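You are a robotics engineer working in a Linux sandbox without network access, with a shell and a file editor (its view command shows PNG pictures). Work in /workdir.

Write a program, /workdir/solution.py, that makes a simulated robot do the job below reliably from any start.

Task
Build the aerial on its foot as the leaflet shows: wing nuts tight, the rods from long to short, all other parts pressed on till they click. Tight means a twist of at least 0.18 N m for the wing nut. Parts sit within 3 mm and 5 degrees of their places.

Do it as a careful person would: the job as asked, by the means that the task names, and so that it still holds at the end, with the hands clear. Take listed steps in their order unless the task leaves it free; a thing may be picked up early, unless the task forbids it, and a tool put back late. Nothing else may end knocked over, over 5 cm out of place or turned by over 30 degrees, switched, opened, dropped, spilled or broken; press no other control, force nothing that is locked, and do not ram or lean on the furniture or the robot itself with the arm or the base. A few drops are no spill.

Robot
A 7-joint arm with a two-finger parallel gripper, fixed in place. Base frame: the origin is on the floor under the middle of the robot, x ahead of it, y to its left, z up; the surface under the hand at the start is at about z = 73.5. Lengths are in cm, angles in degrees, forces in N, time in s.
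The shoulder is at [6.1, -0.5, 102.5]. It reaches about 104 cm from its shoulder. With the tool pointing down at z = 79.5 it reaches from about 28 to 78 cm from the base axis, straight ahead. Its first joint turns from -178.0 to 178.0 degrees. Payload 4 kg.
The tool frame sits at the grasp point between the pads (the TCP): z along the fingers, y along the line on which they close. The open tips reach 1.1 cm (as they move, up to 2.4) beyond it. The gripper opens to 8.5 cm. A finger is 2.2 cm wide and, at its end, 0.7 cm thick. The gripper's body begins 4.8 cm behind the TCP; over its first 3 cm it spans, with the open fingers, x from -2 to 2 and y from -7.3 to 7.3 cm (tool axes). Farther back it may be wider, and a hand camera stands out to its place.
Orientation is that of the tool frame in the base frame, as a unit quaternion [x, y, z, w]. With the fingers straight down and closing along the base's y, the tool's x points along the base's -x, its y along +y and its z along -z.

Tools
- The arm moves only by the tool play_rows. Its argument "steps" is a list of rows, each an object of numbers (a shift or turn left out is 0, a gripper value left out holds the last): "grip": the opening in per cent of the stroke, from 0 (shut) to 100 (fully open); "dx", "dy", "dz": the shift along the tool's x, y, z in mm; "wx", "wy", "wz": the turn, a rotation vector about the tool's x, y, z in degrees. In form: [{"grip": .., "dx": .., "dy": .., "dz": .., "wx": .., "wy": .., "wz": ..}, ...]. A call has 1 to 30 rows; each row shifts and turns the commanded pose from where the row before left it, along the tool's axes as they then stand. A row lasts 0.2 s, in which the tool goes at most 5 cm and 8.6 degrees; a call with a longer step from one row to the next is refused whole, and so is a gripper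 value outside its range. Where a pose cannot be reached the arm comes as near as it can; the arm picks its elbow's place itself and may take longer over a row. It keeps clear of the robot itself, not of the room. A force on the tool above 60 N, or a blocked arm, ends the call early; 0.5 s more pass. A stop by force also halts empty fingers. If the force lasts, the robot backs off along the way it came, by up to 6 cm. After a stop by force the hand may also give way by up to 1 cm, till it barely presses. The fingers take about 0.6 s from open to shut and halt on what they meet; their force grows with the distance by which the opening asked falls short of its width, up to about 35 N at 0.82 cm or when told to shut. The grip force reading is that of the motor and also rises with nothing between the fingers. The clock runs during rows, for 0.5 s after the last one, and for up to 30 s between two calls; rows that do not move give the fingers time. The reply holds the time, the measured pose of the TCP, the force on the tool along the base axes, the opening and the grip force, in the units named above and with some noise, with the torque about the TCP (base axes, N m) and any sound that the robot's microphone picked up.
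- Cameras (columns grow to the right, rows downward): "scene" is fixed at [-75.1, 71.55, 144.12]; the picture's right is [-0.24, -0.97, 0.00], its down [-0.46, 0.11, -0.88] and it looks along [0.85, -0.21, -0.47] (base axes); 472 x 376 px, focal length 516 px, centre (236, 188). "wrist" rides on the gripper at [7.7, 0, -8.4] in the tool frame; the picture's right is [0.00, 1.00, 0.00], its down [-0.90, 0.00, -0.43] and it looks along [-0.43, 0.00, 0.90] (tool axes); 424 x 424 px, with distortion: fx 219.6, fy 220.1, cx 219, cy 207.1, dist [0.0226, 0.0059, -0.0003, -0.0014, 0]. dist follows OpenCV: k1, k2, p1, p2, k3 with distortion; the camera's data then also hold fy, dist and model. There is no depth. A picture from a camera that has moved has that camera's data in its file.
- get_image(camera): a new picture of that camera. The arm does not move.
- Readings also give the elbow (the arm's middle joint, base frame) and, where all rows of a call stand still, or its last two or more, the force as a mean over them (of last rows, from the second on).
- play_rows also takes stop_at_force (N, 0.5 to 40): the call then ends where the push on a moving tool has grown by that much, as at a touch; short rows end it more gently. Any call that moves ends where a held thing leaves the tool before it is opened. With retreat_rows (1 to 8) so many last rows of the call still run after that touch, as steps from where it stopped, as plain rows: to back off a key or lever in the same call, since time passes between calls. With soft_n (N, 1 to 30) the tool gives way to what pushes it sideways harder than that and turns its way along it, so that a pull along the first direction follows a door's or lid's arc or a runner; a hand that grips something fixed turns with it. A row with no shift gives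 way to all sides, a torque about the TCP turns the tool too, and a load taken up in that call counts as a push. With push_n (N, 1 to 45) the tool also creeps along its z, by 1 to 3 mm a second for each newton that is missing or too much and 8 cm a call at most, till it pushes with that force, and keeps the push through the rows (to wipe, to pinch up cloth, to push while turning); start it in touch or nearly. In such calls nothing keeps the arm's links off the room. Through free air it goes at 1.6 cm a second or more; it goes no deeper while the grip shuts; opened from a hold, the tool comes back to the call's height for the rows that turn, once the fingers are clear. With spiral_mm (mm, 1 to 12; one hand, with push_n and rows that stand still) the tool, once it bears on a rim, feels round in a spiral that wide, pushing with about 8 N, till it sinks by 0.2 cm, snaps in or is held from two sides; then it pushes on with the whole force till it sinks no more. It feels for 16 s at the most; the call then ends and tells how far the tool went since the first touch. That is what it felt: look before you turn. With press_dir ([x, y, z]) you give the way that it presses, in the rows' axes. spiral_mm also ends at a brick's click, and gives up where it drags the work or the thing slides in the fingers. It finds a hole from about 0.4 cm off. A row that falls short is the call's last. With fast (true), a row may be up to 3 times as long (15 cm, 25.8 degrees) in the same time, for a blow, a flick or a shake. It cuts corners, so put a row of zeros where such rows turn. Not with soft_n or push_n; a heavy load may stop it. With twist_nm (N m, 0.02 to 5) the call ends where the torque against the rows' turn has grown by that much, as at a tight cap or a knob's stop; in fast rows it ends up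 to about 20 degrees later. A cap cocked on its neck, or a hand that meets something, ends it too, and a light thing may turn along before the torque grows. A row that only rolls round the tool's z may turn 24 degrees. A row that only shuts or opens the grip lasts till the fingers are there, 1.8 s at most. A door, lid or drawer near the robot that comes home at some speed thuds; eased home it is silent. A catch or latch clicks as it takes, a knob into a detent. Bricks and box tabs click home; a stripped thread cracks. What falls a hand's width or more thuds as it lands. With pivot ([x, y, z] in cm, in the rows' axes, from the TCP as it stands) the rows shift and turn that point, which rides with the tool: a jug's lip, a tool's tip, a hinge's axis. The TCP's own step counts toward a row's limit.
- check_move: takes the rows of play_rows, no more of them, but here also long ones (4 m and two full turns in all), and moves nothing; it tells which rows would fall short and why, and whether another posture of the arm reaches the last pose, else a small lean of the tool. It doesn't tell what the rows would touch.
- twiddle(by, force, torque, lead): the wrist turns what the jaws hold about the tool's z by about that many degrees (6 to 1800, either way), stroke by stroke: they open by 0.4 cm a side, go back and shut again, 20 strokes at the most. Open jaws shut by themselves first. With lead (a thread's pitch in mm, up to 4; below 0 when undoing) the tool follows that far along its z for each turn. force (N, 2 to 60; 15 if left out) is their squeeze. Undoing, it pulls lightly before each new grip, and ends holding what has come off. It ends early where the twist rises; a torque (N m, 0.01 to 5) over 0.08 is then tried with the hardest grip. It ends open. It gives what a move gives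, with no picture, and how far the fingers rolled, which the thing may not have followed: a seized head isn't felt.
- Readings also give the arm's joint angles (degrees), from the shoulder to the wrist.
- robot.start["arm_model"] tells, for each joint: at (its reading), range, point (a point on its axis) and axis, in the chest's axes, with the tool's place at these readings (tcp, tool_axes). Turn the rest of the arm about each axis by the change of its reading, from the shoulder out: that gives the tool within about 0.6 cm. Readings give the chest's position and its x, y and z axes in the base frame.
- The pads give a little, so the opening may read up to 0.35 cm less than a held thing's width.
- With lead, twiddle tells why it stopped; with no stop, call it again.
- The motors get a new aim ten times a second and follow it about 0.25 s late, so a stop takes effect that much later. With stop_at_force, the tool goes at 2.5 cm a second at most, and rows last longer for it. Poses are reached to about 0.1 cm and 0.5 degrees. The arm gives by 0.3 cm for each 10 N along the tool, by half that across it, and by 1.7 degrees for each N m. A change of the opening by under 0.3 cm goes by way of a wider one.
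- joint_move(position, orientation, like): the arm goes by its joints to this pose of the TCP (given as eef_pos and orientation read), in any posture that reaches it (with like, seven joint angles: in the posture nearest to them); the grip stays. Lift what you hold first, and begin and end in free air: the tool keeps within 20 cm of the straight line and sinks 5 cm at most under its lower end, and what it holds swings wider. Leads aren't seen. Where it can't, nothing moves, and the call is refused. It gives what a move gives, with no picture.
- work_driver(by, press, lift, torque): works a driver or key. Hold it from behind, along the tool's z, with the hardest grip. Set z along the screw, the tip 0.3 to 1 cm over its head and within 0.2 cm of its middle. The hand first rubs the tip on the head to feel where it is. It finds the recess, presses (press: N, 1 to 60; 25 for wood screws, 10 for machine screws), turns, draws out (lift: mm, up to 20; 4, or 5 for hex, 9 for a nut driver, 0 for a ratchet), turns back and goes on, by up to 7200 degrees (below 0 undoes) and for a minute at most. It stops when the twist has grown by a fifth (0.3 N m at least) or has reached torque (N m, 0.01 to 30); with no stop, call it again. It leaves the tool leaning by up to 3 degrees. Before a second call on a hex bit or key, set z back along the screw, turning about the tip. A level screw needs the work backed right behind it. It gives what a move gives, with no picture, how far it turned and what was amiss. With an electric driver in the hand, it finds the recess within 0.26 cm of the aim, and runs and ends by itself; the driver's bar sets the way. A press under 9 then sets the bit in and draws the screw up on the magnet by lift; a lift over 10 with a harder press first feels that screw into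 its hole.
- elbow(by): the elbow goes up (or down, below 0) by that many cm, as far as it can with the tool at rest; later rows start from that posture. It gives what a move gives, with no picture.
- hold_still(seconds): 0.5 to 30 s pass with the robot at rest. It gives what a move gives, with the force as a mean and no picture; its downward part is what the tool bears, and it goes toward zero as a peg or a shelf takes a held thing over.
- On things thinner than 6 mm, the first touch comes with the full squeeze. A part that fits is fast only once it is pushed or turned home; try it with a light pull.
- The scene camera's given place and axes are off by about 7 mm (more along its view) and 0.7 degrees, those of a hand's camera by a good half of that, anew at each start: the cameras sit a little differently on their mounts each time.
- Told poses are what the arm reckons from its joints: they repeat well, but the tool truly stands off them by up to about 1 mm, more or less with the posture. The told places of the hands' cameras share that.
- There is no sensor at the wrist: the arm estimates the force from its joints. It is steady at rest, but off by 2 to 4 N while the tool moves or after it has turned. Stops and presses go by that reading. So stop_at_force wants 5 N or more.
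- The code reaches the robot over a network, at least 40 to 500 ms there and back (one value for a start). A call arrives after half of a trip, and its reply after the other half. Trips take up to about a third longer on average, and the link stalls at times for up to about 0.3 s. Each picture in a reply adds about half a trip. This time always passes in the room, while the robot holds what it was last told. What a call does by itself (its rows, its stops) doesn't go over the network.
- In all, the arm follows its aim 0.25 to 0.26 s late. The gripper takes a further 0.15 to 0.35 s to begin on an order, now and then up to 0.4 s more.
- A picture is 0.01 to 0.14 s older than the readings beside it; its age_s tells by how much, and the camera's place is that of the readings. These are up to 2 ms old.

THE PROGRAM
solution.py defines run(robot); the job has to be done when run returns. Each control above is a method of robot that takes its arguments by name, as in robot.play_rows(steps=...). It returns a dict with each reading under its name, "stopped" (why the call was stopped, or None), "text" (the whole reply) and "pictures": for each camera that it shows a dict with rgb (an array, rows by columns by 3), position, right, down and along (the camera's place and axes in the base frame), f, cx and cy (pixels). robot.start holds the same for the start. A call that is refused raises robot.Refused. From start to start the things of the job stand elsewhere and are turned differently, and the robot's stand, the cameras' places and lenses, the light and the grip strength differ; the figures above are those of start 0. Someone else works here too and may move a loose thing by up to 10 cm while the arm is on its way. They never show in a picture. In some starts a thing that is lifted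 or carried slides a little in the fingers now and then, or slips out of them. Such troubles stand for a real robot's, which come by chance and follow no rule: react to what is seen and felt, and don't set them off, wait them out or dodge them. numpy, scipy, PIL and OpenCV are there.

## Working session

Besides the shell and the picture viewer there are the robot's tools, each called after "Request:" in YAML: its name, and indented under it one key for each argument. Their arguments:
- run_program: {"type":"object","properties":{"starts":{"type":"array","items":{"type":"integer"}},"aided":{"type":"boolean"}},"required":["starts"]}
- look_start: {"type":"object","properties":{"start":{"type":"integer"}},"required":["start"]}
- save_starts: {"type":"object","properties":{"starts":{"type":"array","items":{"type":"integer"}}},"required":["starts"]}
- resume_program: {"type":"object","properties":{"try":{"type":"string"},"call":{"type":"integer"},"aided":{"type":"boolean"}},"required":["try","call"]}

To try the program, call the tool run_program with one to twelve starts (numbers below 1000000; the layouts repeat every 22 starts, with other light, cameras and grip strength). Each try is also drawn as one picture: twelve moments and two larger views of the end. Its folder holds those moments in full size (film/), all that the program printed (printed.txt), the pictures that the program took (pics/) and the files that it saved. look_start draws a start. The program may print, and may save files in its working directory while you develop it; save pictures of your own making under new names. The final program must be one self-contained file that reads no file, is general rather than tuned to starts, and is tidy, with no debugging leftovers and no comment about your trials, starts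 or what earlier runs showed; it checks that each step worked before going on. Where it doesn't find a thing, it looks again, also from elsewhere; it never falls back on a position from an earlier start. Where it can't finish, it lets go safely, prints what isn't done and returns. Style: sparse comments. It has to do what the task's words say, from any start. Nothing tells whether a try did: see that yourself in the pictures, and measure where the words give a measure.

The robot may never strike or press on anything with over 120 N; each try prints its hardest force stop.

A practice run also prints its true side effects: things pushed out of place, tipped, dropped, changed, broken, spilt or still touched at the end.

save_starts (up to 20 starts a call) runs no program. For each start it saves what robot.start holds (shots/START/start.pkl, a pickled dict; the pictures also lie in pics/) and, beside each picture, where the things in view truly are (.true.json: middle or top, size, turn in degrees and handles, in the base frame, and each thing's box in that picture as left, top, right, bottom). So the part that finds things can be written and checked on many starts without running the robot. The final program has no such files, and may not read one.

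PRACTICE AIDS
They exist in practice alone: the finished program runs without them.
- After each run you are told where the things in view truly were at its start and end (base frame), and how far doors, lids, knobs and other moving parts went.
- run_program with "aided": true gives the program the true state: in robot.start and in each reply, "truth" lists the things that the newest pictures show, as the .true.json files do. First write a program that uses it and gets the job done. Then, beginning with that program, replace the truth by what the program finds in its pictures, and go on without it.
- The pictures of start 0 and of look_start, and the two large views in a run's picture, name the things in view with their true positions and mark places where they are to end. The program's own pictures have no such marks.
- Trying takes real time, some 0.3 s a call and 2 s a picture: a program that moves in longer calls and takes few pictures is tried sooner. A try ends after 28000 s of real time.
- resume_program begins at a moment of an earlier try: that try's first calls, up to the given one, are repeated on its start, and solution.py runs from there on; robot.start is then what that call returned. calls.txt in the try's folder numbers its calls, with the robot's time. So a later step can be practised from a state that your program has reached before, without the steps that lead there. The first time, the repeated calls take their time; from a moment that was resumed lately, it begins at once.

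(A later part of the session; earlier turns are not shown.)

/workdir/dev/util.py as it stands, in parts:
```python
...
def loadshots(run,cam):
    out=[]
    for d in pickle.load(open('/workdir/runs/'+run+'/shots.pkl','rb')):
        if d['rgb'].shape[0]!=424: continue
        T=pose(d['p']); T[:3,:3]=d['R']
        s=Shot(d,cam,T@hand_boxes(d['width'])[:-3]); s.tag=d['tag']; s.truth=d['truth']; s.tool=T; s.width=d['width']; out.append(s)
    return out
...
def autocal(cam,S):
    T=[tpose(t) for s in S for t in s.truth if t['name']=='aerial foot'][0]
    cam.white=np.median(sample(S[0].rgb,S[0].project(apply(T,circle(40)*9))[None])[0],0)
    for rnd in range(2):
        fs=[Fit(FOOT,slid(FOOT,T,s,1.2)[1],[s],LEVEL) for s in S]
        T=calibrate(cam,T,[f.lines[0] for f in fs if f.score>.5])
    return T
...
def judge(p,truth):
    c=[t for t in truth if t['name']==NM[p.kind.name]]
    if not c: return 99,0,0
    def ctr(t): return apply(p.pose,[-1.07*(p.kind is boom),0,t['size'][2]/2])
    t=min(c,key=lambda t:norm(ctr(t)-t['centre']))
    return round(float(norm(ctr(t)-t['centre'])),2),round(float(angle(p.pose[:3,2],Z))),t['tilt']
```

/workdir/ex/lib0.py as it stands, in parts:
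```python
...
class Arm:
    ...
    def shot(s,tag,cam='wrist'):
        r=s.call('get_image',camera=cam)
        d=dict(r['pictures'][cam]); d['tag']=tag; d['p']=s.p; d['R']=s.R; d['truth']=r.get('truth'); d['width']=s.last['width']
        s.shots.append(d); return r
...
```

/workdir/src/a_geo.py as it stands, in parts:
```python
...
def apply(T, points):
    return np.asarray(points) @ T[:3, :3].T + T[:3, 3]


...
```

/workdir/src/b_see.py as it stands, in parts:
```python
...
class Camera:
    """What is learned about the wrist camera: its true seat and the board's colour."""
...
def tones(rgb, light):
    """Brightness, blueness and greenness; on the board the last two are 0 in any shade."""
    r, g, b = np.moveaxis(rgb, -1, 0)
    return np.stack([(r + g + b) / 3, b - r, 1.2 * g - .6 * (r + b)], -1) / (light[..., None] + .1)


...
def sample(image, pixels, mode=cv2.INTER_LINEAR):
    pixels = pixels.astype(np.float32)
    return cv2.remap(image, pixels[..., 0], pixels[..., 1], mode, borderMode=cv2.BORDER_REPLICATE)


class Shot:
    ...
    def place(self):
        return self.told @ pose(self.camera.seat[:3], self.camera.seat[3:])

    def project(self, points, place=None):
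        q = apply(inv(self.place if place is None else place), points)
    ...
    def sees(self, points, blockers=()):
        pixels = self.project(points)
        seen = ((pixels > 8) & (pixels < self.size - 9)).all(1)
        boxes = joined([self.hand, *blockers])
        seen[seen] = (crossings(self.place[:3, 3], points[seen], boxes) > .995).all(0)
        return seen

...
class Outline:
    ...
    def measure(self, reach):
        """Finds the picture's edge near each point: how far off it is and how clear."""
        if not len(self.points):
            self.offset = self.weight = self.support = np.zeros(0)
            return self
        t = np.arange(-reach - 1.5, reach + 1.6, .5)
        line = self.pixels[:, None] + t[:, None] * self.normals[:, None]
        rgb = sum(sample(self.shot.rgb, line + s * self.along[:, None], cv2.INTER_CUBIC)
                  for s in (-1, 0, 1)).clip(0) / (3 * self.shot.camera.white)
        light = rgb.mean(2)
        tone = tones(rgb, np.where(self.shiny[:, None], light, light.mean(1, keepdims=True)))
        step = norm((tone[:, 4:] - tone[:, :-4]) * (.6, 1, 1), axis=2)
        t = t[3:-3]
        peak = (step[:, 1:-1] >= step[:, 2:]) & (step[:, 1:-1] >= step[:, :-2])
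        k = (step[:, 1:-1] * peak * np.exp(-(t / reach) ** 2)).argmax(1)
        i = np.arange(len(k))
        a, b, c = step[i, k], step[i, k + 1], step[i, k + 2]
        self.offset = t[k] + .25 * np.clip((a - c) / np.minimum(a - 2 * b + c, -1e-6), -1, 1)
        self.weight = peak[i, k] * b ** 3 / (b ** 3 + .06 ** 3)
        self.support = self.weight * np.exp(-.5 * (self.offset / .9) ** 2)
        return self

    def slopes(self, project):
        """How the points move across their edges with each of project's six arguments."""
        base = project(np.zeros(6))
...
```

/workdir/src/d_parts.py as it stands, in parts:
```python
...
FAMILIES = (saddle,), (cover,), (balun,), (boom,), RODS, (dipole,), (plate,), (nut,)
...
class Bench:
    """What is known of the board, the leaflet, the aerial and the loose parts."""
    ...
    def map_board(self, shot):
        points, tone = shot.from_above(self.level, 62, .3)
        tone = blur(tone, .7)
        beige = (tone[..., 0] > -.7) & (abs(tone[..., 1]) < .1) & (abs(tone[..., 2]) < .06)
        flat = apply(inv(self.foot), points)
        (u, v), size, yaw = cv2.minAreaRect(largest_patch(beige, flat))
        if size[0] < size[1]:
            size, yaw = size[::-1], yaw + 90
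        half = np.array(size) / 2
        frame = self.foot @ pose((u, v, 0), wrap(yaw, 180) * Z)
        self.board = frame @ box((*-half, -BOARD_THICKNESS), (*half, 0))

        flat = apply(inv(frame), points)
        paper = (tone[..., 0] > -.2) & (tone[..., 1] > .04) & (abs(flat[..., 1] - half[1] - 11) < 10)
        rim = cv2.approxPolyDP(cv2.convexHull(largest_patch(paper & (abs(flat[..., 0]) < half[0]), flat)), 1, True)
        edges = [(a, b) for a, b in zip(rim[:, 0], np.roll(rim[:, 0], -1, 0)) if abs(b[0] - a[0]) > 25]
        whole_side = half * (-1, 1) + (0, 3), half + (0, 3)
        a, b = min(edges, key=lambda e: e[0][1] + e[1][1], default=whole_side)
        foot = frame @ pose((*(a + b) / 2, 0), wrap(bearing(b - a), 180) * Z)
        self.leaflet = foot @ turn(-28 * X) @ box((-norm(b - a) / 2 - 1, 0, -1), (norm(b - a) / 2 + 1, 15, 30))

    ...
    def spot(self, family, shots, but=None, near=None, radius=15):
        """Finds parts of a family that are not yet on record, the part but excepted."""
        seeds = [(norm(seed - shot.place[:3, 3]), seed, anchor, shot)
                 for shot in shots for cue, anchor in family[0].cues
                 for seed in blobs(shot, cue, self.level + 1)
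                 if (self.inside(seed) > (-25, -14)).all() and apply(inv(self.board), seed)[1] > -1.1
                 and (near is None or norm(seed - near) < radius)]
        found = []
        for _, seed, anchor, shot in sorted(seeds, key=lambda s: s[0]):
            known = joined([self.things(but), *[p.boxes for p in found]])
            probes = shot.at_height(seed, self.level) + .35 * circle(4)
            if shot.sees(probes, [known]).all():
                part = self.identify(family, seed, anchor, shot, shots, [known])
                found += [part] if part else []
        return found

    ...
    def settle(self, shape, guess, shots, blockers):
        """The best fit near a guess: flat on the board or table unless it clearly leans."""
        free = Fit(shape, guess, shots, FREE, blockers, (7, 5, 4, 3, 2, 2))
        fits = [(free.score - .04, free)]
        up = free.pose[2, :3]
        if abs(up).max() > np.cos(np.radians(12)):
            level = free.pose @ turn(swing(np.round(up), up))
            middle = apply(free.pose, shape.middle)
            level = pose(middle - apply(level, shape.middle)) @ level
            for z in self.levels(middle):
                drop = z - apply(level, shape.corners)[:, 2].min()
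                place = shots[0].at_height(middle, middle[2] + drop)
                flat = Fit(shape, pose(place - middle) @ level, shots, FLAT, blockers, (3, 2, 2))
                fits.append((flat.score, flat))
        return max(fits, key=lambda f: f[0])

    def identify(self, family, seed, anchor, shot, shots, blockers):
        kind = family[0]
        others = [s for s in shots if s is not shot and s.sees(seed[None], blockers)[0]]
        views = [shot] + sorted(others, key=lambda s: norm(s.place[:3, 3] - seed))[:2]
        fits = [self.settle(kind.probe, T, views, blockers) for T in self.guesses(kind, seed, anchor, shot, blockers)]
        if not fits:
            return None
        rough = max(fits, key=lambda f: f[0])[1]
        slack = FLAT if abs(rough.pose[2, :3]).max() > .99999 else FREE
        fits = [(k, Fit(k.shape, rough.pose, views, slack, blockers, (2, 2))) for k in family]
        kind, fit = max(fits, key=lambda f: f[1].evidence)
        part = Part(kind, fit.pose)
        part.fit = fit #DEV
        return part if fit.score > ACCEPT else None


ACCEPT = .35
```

View /workdir/v/a.png

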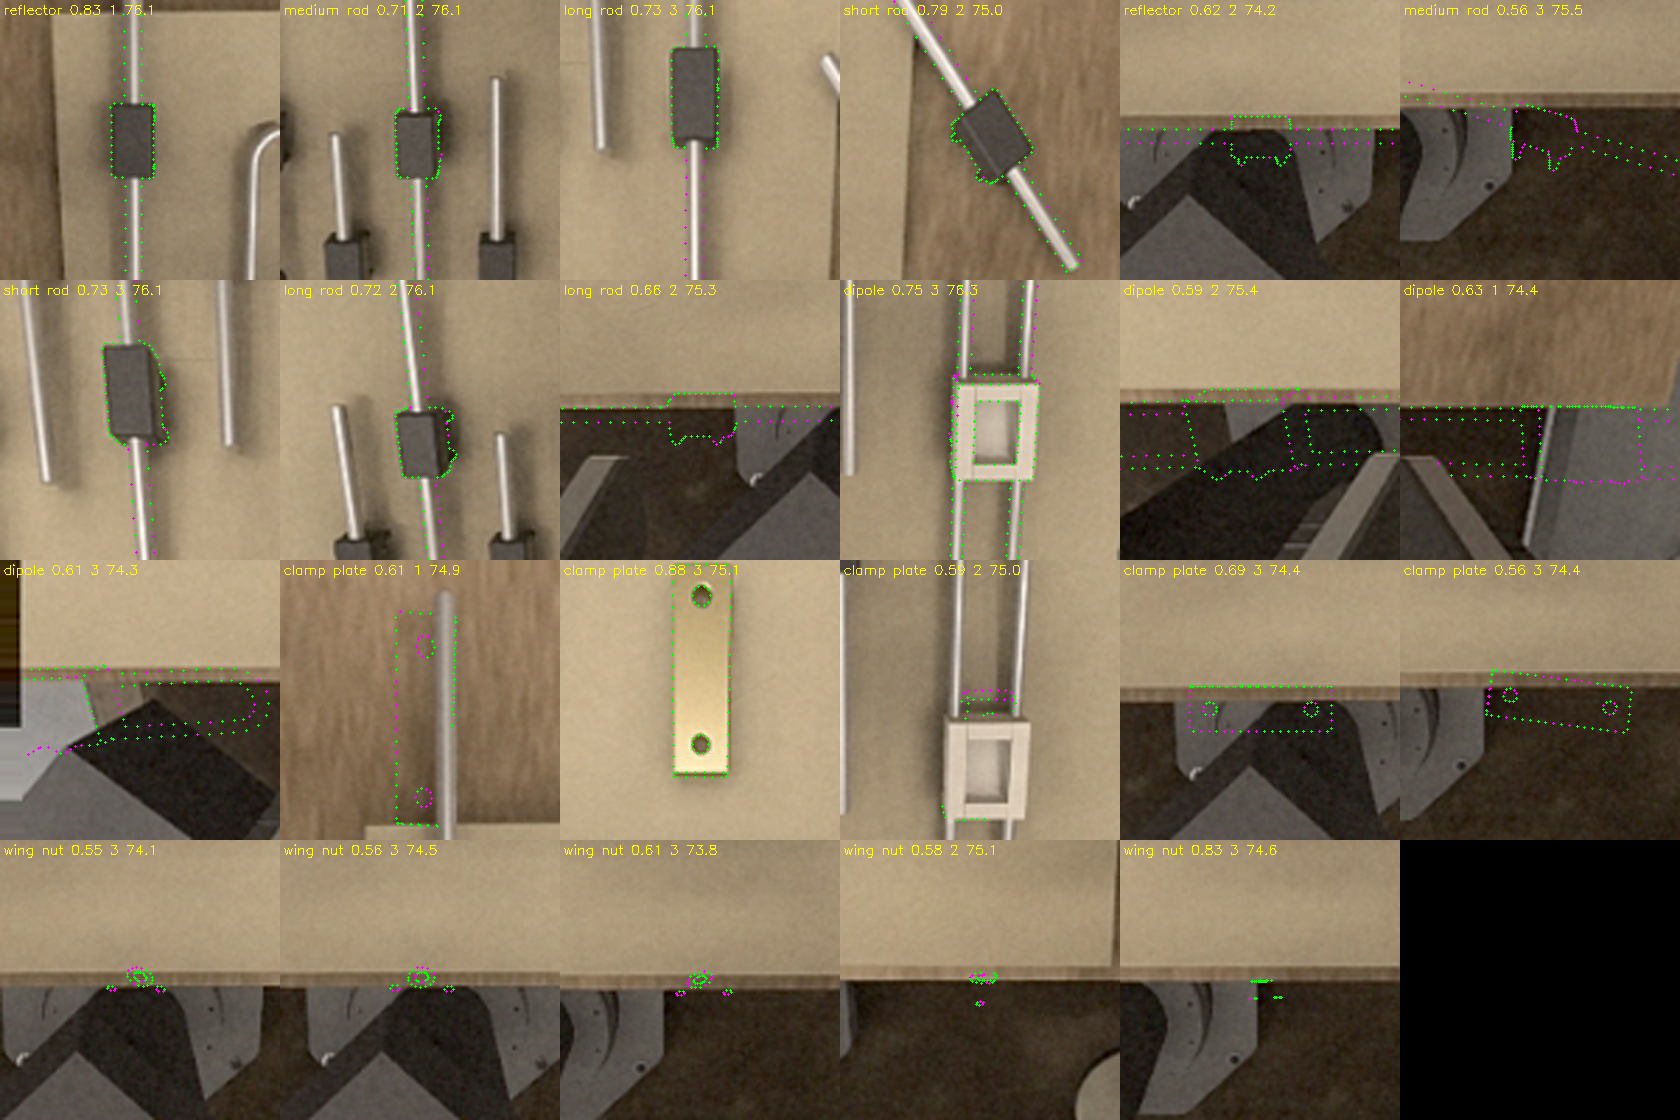

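```bash
cd /workdir; python3 - <<'E'
s=open('src/b_see.py').read()
a=s.index("        t = np.arange(-reach - 1.5"); b=s.index("        return self\n\n    def slopes")
s=s[:a]+'''        t = np.arange(-reach - 1.5, reach + 1.6, .5)
        line = self.pixels[:, None] + t[:, None] * self.normals[:, None]
        rgb = np.array([sample(self.shot.rgb, line + s * self.along[:, None], cv2.INTER_CUBIC)
                        for s in (-1, 0, 1)]).clip(0) / self.shot.camera.white
        light = rgb.mean((0, 2, 3))
        tone = tones(rgb, np.where(self.shiny[:, None], rgb.mean(3), light[:, None])) * (.6, 1, 1)
        across = (tone[:, :, 4:] - tone[:, :, :-4]).mean(0)
        step, t = norm(across, axis=2), t[3:-3]
        peak = (step[:, 1:-1] >= step[:, 2:]) & (step[:, 1:-1] >= step[:, :-2])
        k = (step[:, 1:-1] * peak * np.exp(-(t / reach) ** 2)).argmax(1)
        i = np.arange(len(k))
        a, b, c = step[i, k], step[i, k + 1], step[i, k + 2]
        along = np.mean([tone[2, i, k + j] - tone[0, i, k + j] for j in (1, 3, 5)], 0)
        skew = (along * across[i, k + 1]).sum(1) / (b * b + 1e-9)
        faint = np.where(self.shiny, .025, .055) + .022 / (light + .1)
        self.offset = t[k] + .25 * np.clip((a - c) / np.minimum(a - 2 * b + c, -1e-6), -1, 1)
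        self.weight = peak[i, k] * b ** 3 / (b ** 3 + faint ** 3) / (1 + (skew / .45) ** 4)
        self.support = self.weight * np.exp(-.5 * (self.offset / .9) ** 2)
'''+s[b:]
open('src/b_see.py','w').write(s)
s=open('src/d_parts.py').read()
s=s.replace("apply(inv(self.board), seed)[1] > -1.1","apply(inv(self.board), seed)[1] > -1")
s=s.replace("return part if fit.score > ACCEPT else None","return part if fit.score > ACCEPT and sum(o.share for o in fit.lines) > .6 else None")
s=s.replace("        return max(fits, key=lambda f: f[0])\n","        merit, fit = max(fits, key=lambda f: f[0])\n        return merit + .03 * (up[2] > .7), fit\n")
s=s.replace("""        beige = (tone""","""        seen = shot.sees(points.reshape(-1, 3)).reshape(tone.shape[:2])
        beige = seen & (tone""").replace("paper = (tone","paper = seen & (tone")
open('src/d_parts.py','w').write(s)
E
cat > dev/t6.py <<'E'
exec(open('/workdir/dev/util.py').read())
for run in sys.argv[1:]:
    cam=Camera(); S=loadshots(run,cam); b=Bench(); b.foot=autocal(cam,S); b.map_board(S[0])
    print(run,'board',2*norm(b.board[:3,:2],axis=0))
    truth=[t for s in S for t in s.truth]; t0=time.time(); good=[];bad=[]
    for fam in FAMILIES:
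        P=b.spot(fam,S[1:]); b.loose+=[p for p in P if p.fit.score>.5]
        for p in P:
            e,t,tt=judge(p,truth)
            (good if e<.9 else bad).append('%s %.2f'%(p.kind.name[:4],p.fit.score)+(' t%d/%d'%(t,tt) if abs(t-tt)>2 and e<.9 else ''))
    print('  %.1fs'%(time.time()-t0),len(good),', '.join(good),'\n    BAD',', '.join(bad))
E
python3 dev/t6.py 014_start2 014_start3 014_start11 014_start13
```

```text
014_start2 board [86.126 39.032]
  34.8s 15 sadd 0.87, cove 0.76, balu 0.86, boom 0.92, refl 0.75, medi 0.60, long 0.62, shor 0.63, shor 0.64, long 0.60, medi 0.62, dipo 0.71, clam 0.83, wing 0.76, wing 0.79 
    BAD shor 0.36, shor 0.37, shor 0.38, medi 0.36, shor 0.38, dipo 0.38, clam 0.41, clam 0.37, clam 0.46, clam 0.53, clam 0.44, clam 0.42, clam 0.52, clam 0.41, clam 0.50, clam 0.54, clam 0.36, clam 0.48, clam 0.44, clam 0.49, clam 0.51, clam 0.35, clam 0.53, clam 0.40, clam 0.38, clam 0.49, clam 0.47, clam 0.61, clam 0.53, clam 0.56, clam 0.40, clam 0.42, clam 0.56, clam 0.40, clam 0.48, clam 0.54, clam 0.57, clam 0.43, clam 0.53, clam 0.36, clam 0.55, clam 0.55, clam 0.40, clam 0.48, clam 0.45, clam 0.51, clam 0.39, clam 0.38, clam 0.40, clam 0.41, clam 0.45, clam 0.37, clam 0.48, clam 0.51, clam 0.44, wing 0.43, wing 0.59, wing 0.80, wing 0.36, wing 0.89, wing 0.43, wing 0.47, wing 0.41, wing 0.44, wing 0.68, wing 0.36, wing 0.46, wing 0.36, wing 0.38, wing 0.44, wing 0.47, wing 0.54, wing 0.85, wing 0.68, wing 0.46, wing 0.60, wing 0.84, wing 0.77, wing 0.48, wing 0.77, wing 0.36, wing 0.78, wing 0.79, wing 0.88, wing 0.41, wing 0.59, wing 0.40, wing 0.74, wing 0.89, wing 0.54, wing 0.38, wing 0.39, wing 0.85, wing 0.46, wing 0.53, wing 0.47
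014_start3 board [80.611 39.368]
  32.5s 15 sadd 0.81, cove 0.80, balu 0.86, boom 0.88, refl 0.68, medi 0.51, long 0.58 t4/0, shor 0.67, shor 0.62, long 0.48 t10/13, medi 0.63, dipo 0.74, clam 0.79, wing 0.53, wing 0.76 t3/0 
    BAD refl 0.45, shor 0.36, clam 0.52, clam 0.42, clam 0.57, clam 0.49, clam 0.47, clam 0.36, clam 0.44, clam 0.50, clam 0.42, clam 0.53, clam 0.35, clam 0.48, clam 0.52, clam 0.54, clam 0.36, clam 0.55, clam 0.50, clam 0.51, clam 0.47, clam 0.58, clam 0.50, clam 0.61, clam 0.35, clam 0.39, clam 0.48, wing 0.92, wing 0.78, wing 0.78
014_start11 board [87.398 39.244]
  21.0s 15 sadd 0.79, cove 0.84 t4/0, balu 0.78 t90/36, boom 0.85, medi 0.54, refl 0.67, long 0.58, long 0.55, shor 0.60, shor 0.72, medi 0.63, dipo 0.78, clam 0.72, wing 0.61, wing 0.76 
    BAD medi 0.41, refl 0.46, dipo 0.61, clam 0.35, clam 0.45, clam 0.36, clam 0.53, clam 0.50, clam 0.45, clam 0.38, clam 0.44, clam 0.51, clam 0.48, clam 0.47, clam 0.45, clam 0.37, clam 0.39, clam 0.44, clam 0.44, wing 0.38, wing 0.46, wing 0.40, wing 0.45, wing 0.41, wing 0.79, wing 0.79, wing 0.77
014_start13 board [86.359 38.854]
  17.6s 15 sadd 0.76, cove 0.81 t5/0, balu 0.84, boom 0.89 t72/0, medi 0.61, long 0.63, refl 0.66, shor 0.59, long 0.61, shor 0.48, medi 0.63, dipo 0.77, clam 0.72, wing 0.58 t7/0, wing 0.68 
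    BAD clam 0.46, clam 0.61, clam 0.47, clam 0.50, clam 0.40, clam 0.44
```

```bash
cd /workdir && ls && ls src dev ex runs && wc -l src/* && cat src/a_geo.py
```

```text
dev
ex
pics
runs
sheet.py
shots
solution.py
src
start0
tab.py
v
dev:
015_start20.npy
015_start8.npy
015_start9.npy
c1.py
c2.py
e0.npy
geo.py
m1.py
m2.py
m3.py
t1.py
t2.py
t3.py
t4.py
t5.py
t6.py
t7.py
util.py

ex:
e1.py
e2.py
e3.py
e4.py
e5.py
e6.py
e7.py
e8.py
e9.py
lib0.py
lib1.py

runs:
003_start13
004_start0
005_start0
006_start0
007_start0
008_start0
009_start0
010_start0
011_start0
012_start0
013_start0
014_start11
014_start13
014_start2
014_start3
015_start20
015_start8
015_start9

src:
a_geo.py
b_see.py
c_arm.py
d_parts.py
  223 src/a_geo.py
  233 src/b_see.py
   24 src/c_arm.py
  195 src/d_parts.py
  675 total
"""Builds the television aerial on its foot, by the wrist camera and by touch.

Lengths are in cm, angles in degrees. A pose is a 4x4 matrix; a box is the 4x4
matrix that maps the cube [-1, 1]^3 onto it.
"""
import itertools

import cv2
import numpy as np
from numpy.linalg import inv, norm
from scipy.spatial.transform import Rotation

X, Y, Z = np.eye(3)
CUBE = np.array(list(itertools.product((-1., 1.), repeat=3)))


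# ---------------------------------------------------------------- geometry

def pose(place=(0, 0, 0), rotation=(0, 0, 0)):
    T = np.eye(4)
    T[:3, :3] = cv2.Rodrigues(np.radians(np.asarray(rotation, float)))[0]
    T[:3, 3] = place
    return T


def turn(rotation):
    return pose(rotation=rotation)


def moved_to(T, place):
    T = T.copy()
    T[:3, 3] = place
    return T


def apply(T, points):
    return np.asarray(points) @ T[:3, :3].T + T[:3, 3]


def unit(v):
    return v / np.maximum(norm(v, axis=-1, keepdims=True), 1e-9)


def rotation_of(T):
    return Rotation.from_matrix(T[:3, :3]).as_rotvec(degrees=True)


def angle(a, b):
    return np.degrees(np.arctan2(norm(np.cross(a, b)), np.dot(a, b)))


def swing(a, b):
    """The shortest turn from direction a to direction b, as a rotation vector."""
    return unit(np.cross(a, b)) * angle(a, b)


def bearing(v):
    return np.degrees(np.arctan2(v[1], v[0]))


def wrap(a, period=360):
    return (a + period / 2) % period - period / 2


def apart(A, B):
    return norm(A[:3, 3] - B[:3, 3]), norm(rotation_of(inv(A) @ B))


def between(A, B, share):
    T = A @ turn(rotation_of(inv(A) @ B) * share)
    return moved_to(T, A[:3, 3] + (B[:3, 3] - A[:3, 3]) * share)


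def box(low, high):
    low, high = np.array(low, float), np.array(high, float)
    return pose((low + high) / 2) @ np.diag([*abs(high - low) / 2, 1])


def bar(a, b, half_x, half_y):
    a, b = np.array(a, float), np.array(b, float)
    return pose((a + b) / 2, swing(Z, b - a)) @ np.diag([half_x, half_y, norm(b - a) / 2, 1])


def joined(groups):
    return np.concatenate([np.zeros((0, 4, 4)), *groups])


def corners(boxes):
    return np.vstack([apply(b, CUBE) for b in boxes])


def crossings(eye, points, boxes):
    """Where each line of sight enters each box: 0 at the eye, 1 at the point, inf if never."""
    B = inv(boxes)
    start = (B[:, :3, :3] @ eye + B[:, :3, 3])[:, :, None]
    step = B[:, :3, :3] @ (points - eye).T + 1e-12
    a, b = (-1 - start) / step, (1 - start) / step
    near, far = np.minimum(a, b).max(1), np.maximum(a, b).min(1)
    return np.where((near < far) & (far > 0), near, np.inf)


def gap(first, second, most=3.):
    """The clearance between two sets of boxes, by separating axes."""
    spread = [abs(b[:, :3, :3]).sum(2) for b in (first, second)]
    offset = first[:, None, :3, 3] - second[None, :, :3, 3]
    i, j = np.nonzero((abs(offset) - spread[0][:, None] - spread[1][None]).max(2) < most)
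    if not len(i):
        return most
    a, b = first[i, :3, :3].swapaxes(1, 2), second[j, :3, :3].swapaxes(1, 2)
    sides = np.concatenate([a, b], 1)
    mixed = np.cross(unit(a)[:, :, None], unit(b)[:, None]).reshape(-1, 9, 3) + 1e-7
    axes = unit(np.concatenate([sides, mixed], 1))
    room = abs(axes @ offset[i, j, :, None])[..., 0] - abs(axes @ sides.swapaxes(1, 2)).sum(2)
    return min(room.max(1).min(), most)


# ---------------------------------------------------------------- shapes

def samples(points, along, face1, face2, radius=0., sharp=False):
    """Rows of edge points. Sharp edges show against their own part too."""
    columns = np.broadcast_arrays(points, along, face1, face2)
    return np.hstack([*columns, np.tile([radius, sharp], (len(points), 1))])


def spaced(a, b, step):
    count = max(1, round(norm(b - a) / step))
    return a + (b - a) * ((np.arange(count) + .5) / count)[:, None]


def circle(count, axis=Z):
    t = np.arange(count) * 2 * np.pi / count
    return apply(turn(swing(Z, axis)), np.c_[np.cos(t), np.sin(t), 0 * t])


def block(low, high, step=.4, sharp=False):
    B, edges = box(low, high), []
    for d, a, b in ((X, Y, Z), (Y, Z, X), (Z, X, Y)):
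        for m, n in itertools.product((a, -a), (b, -b)):
            edges.append(samples(spaced(*apply(B, [m + n - d, m + n + d]), step), d, m, n, 0, sharp))
    return edges, [B]


def tube(path, radius, step=.6, sharp=False, ends=8):
    path, edges, solids = np.array(path, float), [], []
    for a, b in zip(path, path[1:]):
        edges += [samples(spaced(a, b, step), unit(b - a), 0, 0, r, sharp) for r in (radius, -radius)]
        solids.append(bar(a, b, .68 * radius, .68 * radius))
    for end, inner in (path[:2], path[:-3:-1]) if ends else ():
        axis = unit(end - inner)
        out = circle(ends, axis)
        edges.append(samples(end + radius * out, np.cross(axis, out), axis, out, 0, sharp))
    return edges, solids


def disc(radius, height, count, sharp=False):
    edges, _ = tube([0 * Z, height * Z], radius, sharp=sharp, ends=count)
    slab = box((-.96 * radius, -.26 * radius, 0), (.96 * radius, .26 * radius, height))
    return edges, [turn(a * Z) @ slab for a in range(0, 180, 30)]


def ring(centre, radius, face=Z, count=10):
    out = circle(count, face)
    return [samples(centre + radius * out, np.cross(face, out), face, face, 0, True)], []


def patch(x0, y0, x1, y1, z, face=Z, step=.4):
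    c = np.array([(x0, y0, z), (x1, y0, z), (x1, y1, z), (x0, y1, z), (x0, y0, z)], float)
    return [samples(spaced(a, b, step), unit(b - a), face, face, 0, True) for a, b in zip(c, c[1:])], []


def bores(places, radius, height):
    return [ring((x, y, z), radius, face) for x, y in places for z, face in ((height, Z), (0, -Z))]


def solid(*boxes):
    return [], list(boxes)


class Shape:
    def __init__(self, *pieces):
        self.edges = np.vstack([e for edges, _ in pieces for e in edges])
        self.solids = np.array([b for _, solids in pieces for b in solids])
        self.corners = corners(self.solids)
        self.middle = self.solids[0, :3, 3]


SIDES = (-1, 1)
ROD_AXIS = 1.55
STUDS = [(0, -2.5), (0, 2.5)]
BOOM_HOLES = [(u, 0) for u in (-20, -14.2, -8.8, -4.6, -1.1, 1.1, 4.6, 9, 13.4, 17.8)]


def clip_legs(half):
    return [block((-half, s * .8, 0), (half, s * 1.1, .85), .3) for s in SIDES]


def rod_shape(length, ends=8):
    return Shape(block((-.86, -1.45, .85), (.86, 1.45, 2.17), .3), *clip_legs(.86),
                 tube([(0, s * (length / 2 - .07), ROD_AXIS) for s in SIDES], .35, ends=ends))


def loop_path(side):
    t = np.linspace(0, np.pi, 9)
    bend = np.c_[1.4 * np.cos(t), side * (9.2 + 1.4 * np.sin(t)), 1.22 + 0 * t]
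    return [(1.4, side * 2.4, 1.22), *bend, (-1.4, side * 2.4, 1.22)]


FOOT = Shape(disc(6.78, 1., 64), patch(-1.7, -3.4, 1.7, 3.4, 6.6),
             solid(box((-1, -1, 1), (1, 1, 6)), box((-1.7, -3.4, 5.9), (1.7, 3.4, 6.6))),
             *[tube([(x, y, 6.6), (x, y, 10.8)], .29, .3, True) for x, y in STUDS])
SADDLE = Shape(block((-1.8, -3.5, 0), (1.8, 3.5, .8), sharp=True), *bores(STUDS, .34, .8),
               solid(box((-1.35, -.25, .8), (1.35, .25, 1.5))))
BOOM = Shape(block((-22.07, -.75, 0), (19.93, .75, 1.5), 1.5, True), *bores(BOOM_HOLES, .3, 1.5),
             patch(19.3, -.75, 19.93, .75, 1.5), patch(-22.07, -.75, -21.44, .75, 1.5))
PLATE = Shape(block((-1.1, -3.5, 0), (1.1, 3.5, .9), sharp=True), *bores(STUDS, .33, .9))
NUT = Shape(solid(box((-.42, -.42, 0), (.42, .42, 1))), ring(Z, .32, count=16), ring(Z, .65, count=16),
            *[patch(s * 1.07, -.15, s * 1.5, .15, 1.8, step=.2) for s in SIDES],
            solid(*[box((s * 1.07, -.15, .7), (s * 1.5, .15, 1.8)) for s in SIDES]))
DIPOLE = Shape(block((-1.8, -2.3, .85), (1.8, 2.3, 2.5), sharp=True), *clip_legs(1.8),
               patch(-1, -1.5, 1, 1.5, 2.5), *[tube(loop_path(s), .3, ends=0) for s in SIDES])
BALUN = Shape(block((-.95, -1.45, 0), (.95, 1.45, 2), .3),
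              *[patch(s * .27, -.7, s * .55, .7, 2, step=.3) for s in SIDES])
COVER = Shape(block((-1.8, -2.3, 0), (1.8, 2.3, 1.5)))
```

```bash
cd /workdir && cat src/b_see.py src/c_arm.py
```

```text
# ---------------------------------------------------------------- pictures

class Camera:
    """What is learned about the wrist camera: its true seat and the board's colour."""

    def __init__(self):
        self.seat = np.zeros(6)
        self.white = np.array([165., 145., 110.], np.float32)


def tones(rgb, light):
    """Brightness, blueness and greenness; on the board the last two are 0 in any shade."""
    r, g, b = np.moveaxis(rgb, -1, 0)
    return np.stack([(r + g + b) / 3, b - r, 1.2 * g - .6 * (r + b)], -1) / (light[..., None] + .1)


def blur(image, sigma):
    return cv2.GaussianBlur(image, (0, 0), sigma)


def sample(image, pixels, mode=cv2.INTER_LINEAR):
    pixels = pixels.astype(np.float32)
    return cv2.remap(image, pixels[..., 0], pixels[..., 1], mode, borderMode=cv2.BORDER_REPLICATE)


class Shot:
    def __init__(self, picture, camera, hand):
        self.camera, self.hand = camera, hand
        self.focal = np.array([picture['f'], picture.get('fy', picture['f'])])
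        self.centre = np.array([picture['cx'], picture['cy']])
        self.size = np.array(picture['rgb'].shape[1::-1])
        K = np.r_[np.c_[np.diag(self.focal), self.centre], [Z]]
        lens = np.array(picture.get('dist', np.zeros(5)), float)
        maps = cv2.initUndistortRectifyMap(K, lens, None, K, tuple(self.size), cv2.CV_32FC1)
        self.rgb = sample(picture['rgb'].astype(np.float32), np.dstack(maps), cv2.INTER_CUBIC).clip(0)
        self.told = pose(picture['position'])
        axes = np.c_[picture['right'], picture['down'], picture['along']]
        self.told[:3, :3] = Rotation.from_matrix(axes).as_matrix()
        self._grain = None

    @property
    def place(self):
        return self.told @ pose(self.camera.seat[:3], self.camera.seat[3:])

    def project(self, points, place=None):
        q = apply(inv(self.place if place is None else place), points)
        return q[..., :2] / np.maximum(q[..., 2:], .1) * self.focal + self.centre

    def sees(self, points, blockers=()):
        pixels = self.project(points)
        seen = ((pixels > 8) & (pixels < self.size - 9)).all(1)
        boxes = joined([self.hand, *blockers])
        seen[seen] = (crossings(self.place[:3, 3], points[seen], boxes) > .995).all(0)
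        return seen

    def at_height(self, point, z):
        eye = self.place[:3, 3]
        return eye + (point - eye) * (z - eye[2]) / (point[2] - eye[2])

    def from_above(self, z, half, step):
        """Points of the level plane at z round the camera's aim, and the tones seen there."""
        centre = self.at_height(apply(self.place, Z - .2 * Y), z)
        u, v = np.meshgrid(*[np.arange(-half, half, step)] * 2)
        points = centre + np.stack([u, v, 0 * u], -1)
        rgb = sample(self.rgb, self.project(points)) / self.camera.white
        tone = tones(rgb, rgb.mean(2))
        tone[..., 0] = np.log(rgb.mean(2) + .1)
        return points, tone

    @property
    def grain(self):
        """Edge direction at each pixel, as a doubled angle of length 0 to 1."""
        if self._grain is None:
            rgb = blur(self.rgb, .9) / self.camera.white
            tone = tones(rgb, rgb.mean(2))
            tone[..., 0] = .25 * np.log(rgb.mean(2) + .1)
            gy, gx = np.gradient(tone, axis=(0, 1))
            self._grain = ((gx + 1j * gy) ** 2).sum(2) / ((gx * gx + gy * gy).sum(2) + .035 ** 2)
        return self._grain


class Outline:
    """The edge points of a shape that a shot shows, with their pixels and normals."""

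    def __init__(self, shape, T, shot, blockers=()):
        e = shape.edges
        eye = apply(inv(T), shot.place[:3, 3])
        ray = eye - e[:, :3]
        facing = [(e[:, k:k + 3] * ray).sum(1) > 0 for k in (6, 9)]
        keep = (facing[0] != facing[1]) | (facing[0] & (e[:, 13] > 0)) | (e[:, 12] != 0)
        e, ray = e[keep], ray[keep]
        points = e[:, :3] + e[:, 12:13] * unit(np.cross(e[:, 3:6], ray))
        own = crossings(eye, points + .03 * (e[:, 6:9] + e[:, 9:12]), shape.solids).min(0)
        keep = np.where(e[:, 13] > 0, own > 1, np.isinf(own))
        whole = max(keep.sum(), 1)
        keep[keep] = shot.sees(apply(T, points[keep]), blockers)
        self.shot, self.share = shot, keep.sum() / whole
        self.points, e = points[keep], e[keep]
        self.shiny = (e[:, 12] != 0) & (e[:, 13] == 0)
        self.pixels = shot.project(apply(T, self.points))
        self.along = unit(shot.project(apply(T, self.points + .01 * e[:, 3:6])) - self.pixels)
        self.normals = self.along[:, ::-1] * (-1, 1)

    def slide(self, reach):
        """The best match over shifts of the whole outline, and that shift in pixels."""
        if len(self.points) < 8:
            return -1., np.zeros(2)
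        steps = np.linspace(-reach, reach, 2 * int(reach / 1.5) + 3)
        shifts = np.stack(np.meshgrid(steps, steps), -1).reshape(-1, 2)
        at = np.clip(np.rint(self.pixels + shifts[:, None]).astype(int), 0, self.shot.size - 1)
        match = (self.shot.grain[at[..., 1], at[..., 0]] @ (self.normals @ (1, -1j)) ** 2).real
        return match.max() / (len(self.points) + 8), shifts[match.argmax()]

    def measure(self, reach):
        """Finds the picture's edge near each point: how far off it is and how clear."""
        if not len(self.points):
            self.offset = self.weight = self.support = np.zeros(0)
            return self
        t = np.arange(-reach - 1.5, reach + 1.6, .5)
        line = self.pixels[:, None] + t[:, None] * self.normals[:, None]
        rgb = np.array([sample(self.shot.rgb, line + s * self.along[:, None], cv2.INTER_CUBIC)
                        for s in (-1, 0, 1)]).clip(0) / self.shot.camera.white
        light = rgb.mean((0, 2, 3))
        tone = tones(rgb, np.where(self.shiny[:, None], rgb.mean(3), light[:, None])) * (.6, 1, 1)
        across = (tone[:, :, 4:] - tone[:, :, :-4]).mean(0)
        step, t = norm(across, axis=2), t[3:-3]
        peak = (step[:, 1:-1] >= step[:, 2:]) & (step[:, 1:-1] >= step[:, :-2])
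        k = (step[:, 1:-1] * peak * np.exp(-(t / reach) ** 2)).argmax(1)
        i = np.arange(len(k))
        a, b, c = step[i, k], step[i, k + 1], step[i, k + 2]
        along = np.mean([tone[2, i, k + j] - tone[0, i, k + j] for j in (1, 3, 5)], 0)
        skew = (along * across[i, k + 1]).sum(1) / (b * b + 1e-9)
        faint = np.where(self.shiny, .025, .055) + .022 / (light + .1)
        self.offset = t[k] + .25 * np.clip((a - c) / np.minimum(a - 2 * b + c, -1e-6), -1, 1)
        self.weight = peak[i, k] * b ** 3 / (b ** 3 + faint ** 3) / (1 + (skew / .45) ** 4)
        self.support = self.weight * np.exp(-.5 * (self.offset / .9) ** 2)
        return self

    def slopes(self, project):
        """How the points move across their edges with each of project's six arguments."""
        base = project(np.zeros(6))
        return np.stack([((project(1e-3 * d) - base) * self.normals).sum(1) * 1e3 for d in np.eye(6)], 1)


def nudged(T, x, pivot):
    """T shifted by x[:3] and turned by x[3:] about the pivot, along the pivot's axes."""
    return pivot @ pose(x[:3], x[3:]) @ inv(pivot) @ T


def robust_step(slopes, offset, weight, x, slack, scale):
    step = np.zeros(len(x))
    for _ in range(5):
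        w = weight / (1 + ((offset - slopes @ step) / scale) ** 2)
        step = np.linalg.solve((slopes.T * w) @ slopes + np.diag(slack ** -2.),
                               slopes.T @ (w * offset) - x / slack ** 2)
    return step


FLAT = np.array([2, 2, .01, .03, .03, 20])
LEVEL = np.array([2, 2, .3, .03, .03, 20])
FREE = np.array([2, 2, .5, 8, 8, 20])


class Fit:
    """Fits a shape to its edges in some shots. slack says how far the guess may be off."""

    def __init__(self, shape, guess, shots, slack=FLAT, blockers=(), reaches=(4, 3, 2, 2), axes=None):
        pivot = moved_to(np.eye(4) if axes is None else axes, apply(guess, shape.middle))
        x, T = np.zeros(6), guess
        for reach in reaches:
            lines = [Outline(shape, T, s, blockers).measure(reach) for s in shots]
            slopes = [o.slopes(lambda d: o.shot.project(apply(nudged(guess, x + d, pivot), o.points)))
                      for o in lines]
            x = x + robust_step(np.vstack(slopes), np.hstack([o.offset for o in lines]),
                                np.hstack([o.weight for o in lines]), x, slack, reach / 4)
            T = nudged(guess, x, pivot)
        self.lines = [Outline(shape, T, s, blockers).measure(2) for s in shots]
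        support = np.hstack([o.support for o in self.lines])
        self.shape, self.pose = shape, T
        self.score = support.sum() / (len(support) + 4)
        self.evidence = (support - .45).sum()


def slid(shape, T, shot, reach, blockers=()):
    """The match and pose of a shape after its best level shift of up to reach."""
    outline = Outline(shape, T, shot, blockers)
    middle = apply(T, outline.points.mean(0) if len(outline.points) else shape.middle)
    depth = max(apply(inv(shot.place), middle)[2], 5)
    match, shift = outline.slide(reach * shot.focal[0] / depth)
    there = shot.at_height(middle + shot.place[:3, :2] @ (shift / shot.focal * depth), middle[2])
    return match, pose(there - middle) @ T


def calibrate(camera, T, lines):
    """Adjusts the camera's seat till all outlines of one level thing agree on its pose."""
    x, pivot = np.r_[camera.seat, np.zeros(6)], pose(T[:3, 3])
    for scale in (8, 3, 1, .5):
        slopes, offsets = [], []
        for o in lines:
            points = apply(nudged(T, x[6:], pivot), o.points)
            by_seat = o.slopes(lambda d: o.shot.project(points, o.shot.place @ pose(d[:3], d[3:])))
            by_pose = o.slopes(lambda d: o.shot.project(apply(nudged(T, x[6:] + d, pivot), o.points)))
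            slopes.append(np.c_[by_seat, by_pose])
            offsets.append(o.offset + ((o.pixels - o.shot.project(points)) * o.normals).sum(1))
        x = x + robust_step(np.vstack(slopes), np.hstack(offsets), np.hstack([o.weight for o in lines]),
                            x, np.r_[[.4] * 6, FLAT], scale)
        camera.seat = x[:6]
    return nudged(T, x[6:], pivot)


# Blobs that hint at a part: weights of the three tones, radius, least strength.
BLUE = (0, 1, 0), 2.3, .15
ORANGE = (0, -1, 0), 1.6, .1
GREEN = (0, 0, 1), 1.1, .06
RED = (0, -.5, -1), .5, .1
BLACK = (-1, .5, 0), 1., .1
HOLE = (-1, 0, 0), .24, .07
PALE = (0, 1, 0), 1.5, .025
STEEL = (0, 1, 0), .55, .02
DISC = (-1, 1, 0), 5.5, .1


def blobs(shot, cue, z):
    """Where a shot shows such blobs, as points at height z."""
    weights, radius, least = cue
    step = min(radius / 2, .4)
    points, tone = shot.from_above(z, 1.2 * (shot.place[2, 3] - z), step)
    smooth = blur(tone @ np.float32(weights), radius / step)
    (yy, yx), (_, xx) = [np.gradient(g * (radius / step) ** 2) for g in np.gradient(smooth)]
    strength = np.sqrt(np.maximum(xx * yy - yx ** 2, 0)) * (xx < 0)
    return points[(strength > least) & (strength == cv2.dilate(strength, np.ones((7, 7))))]


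# ---------------------------------------------------------------- arm

def tip(width):
    """How far the fingertips reach beyond the TCP at this opening."""
    return np.sqrt(5.7 ** 2 - (width / 2 - .6) ** 2) - 3.3


def hand_boxes(width):
    """Pads, links, body, camera and wrist, in the tool frame."""
    w, t = width / 2, tip(width)
    boxes = [box((-1.1, s * w, t - 3.8), (1.1, s * (w + .72), t)) for s in SIDES]
    for s in SIDES:
        knuckle = (0, s * (5.6 + .16 * w), -6.4 - .56 * w)
        boxes += [box((-.8, s * (w + .7), t - 5), (.8, s * (w + 1.45), t - 1)),
                  bar((0, s * (w + 1.6), t - 4.7), knuckle, 1.4, .75),
                  bar((0, s * (w + .7), t - 4), (0, s * 1.3, -7.7), 1.95, .55)]
    return np.array(boxes + [box((-2, -6.3 - .24 * w, -9.5), (2, 6.3 + .24 * w, -5.8)),
                             box((-2, -3, -7), (2, 3, -4.8)),
                             box((-3.8, -4.2, -14), (3.8, 4.2, -6.8)),
                             box((-4.6, -4.6, -36), (4.6, 4.6, -14)),
                             box((4, -4.7, -17.5), (8, 4.7, -13.5)),
                             pose((7.7, 0, -8.5), -25.5 * Y) @ box((-4.5, -2.2, -3), (2.2, 2.2, .4))])
```

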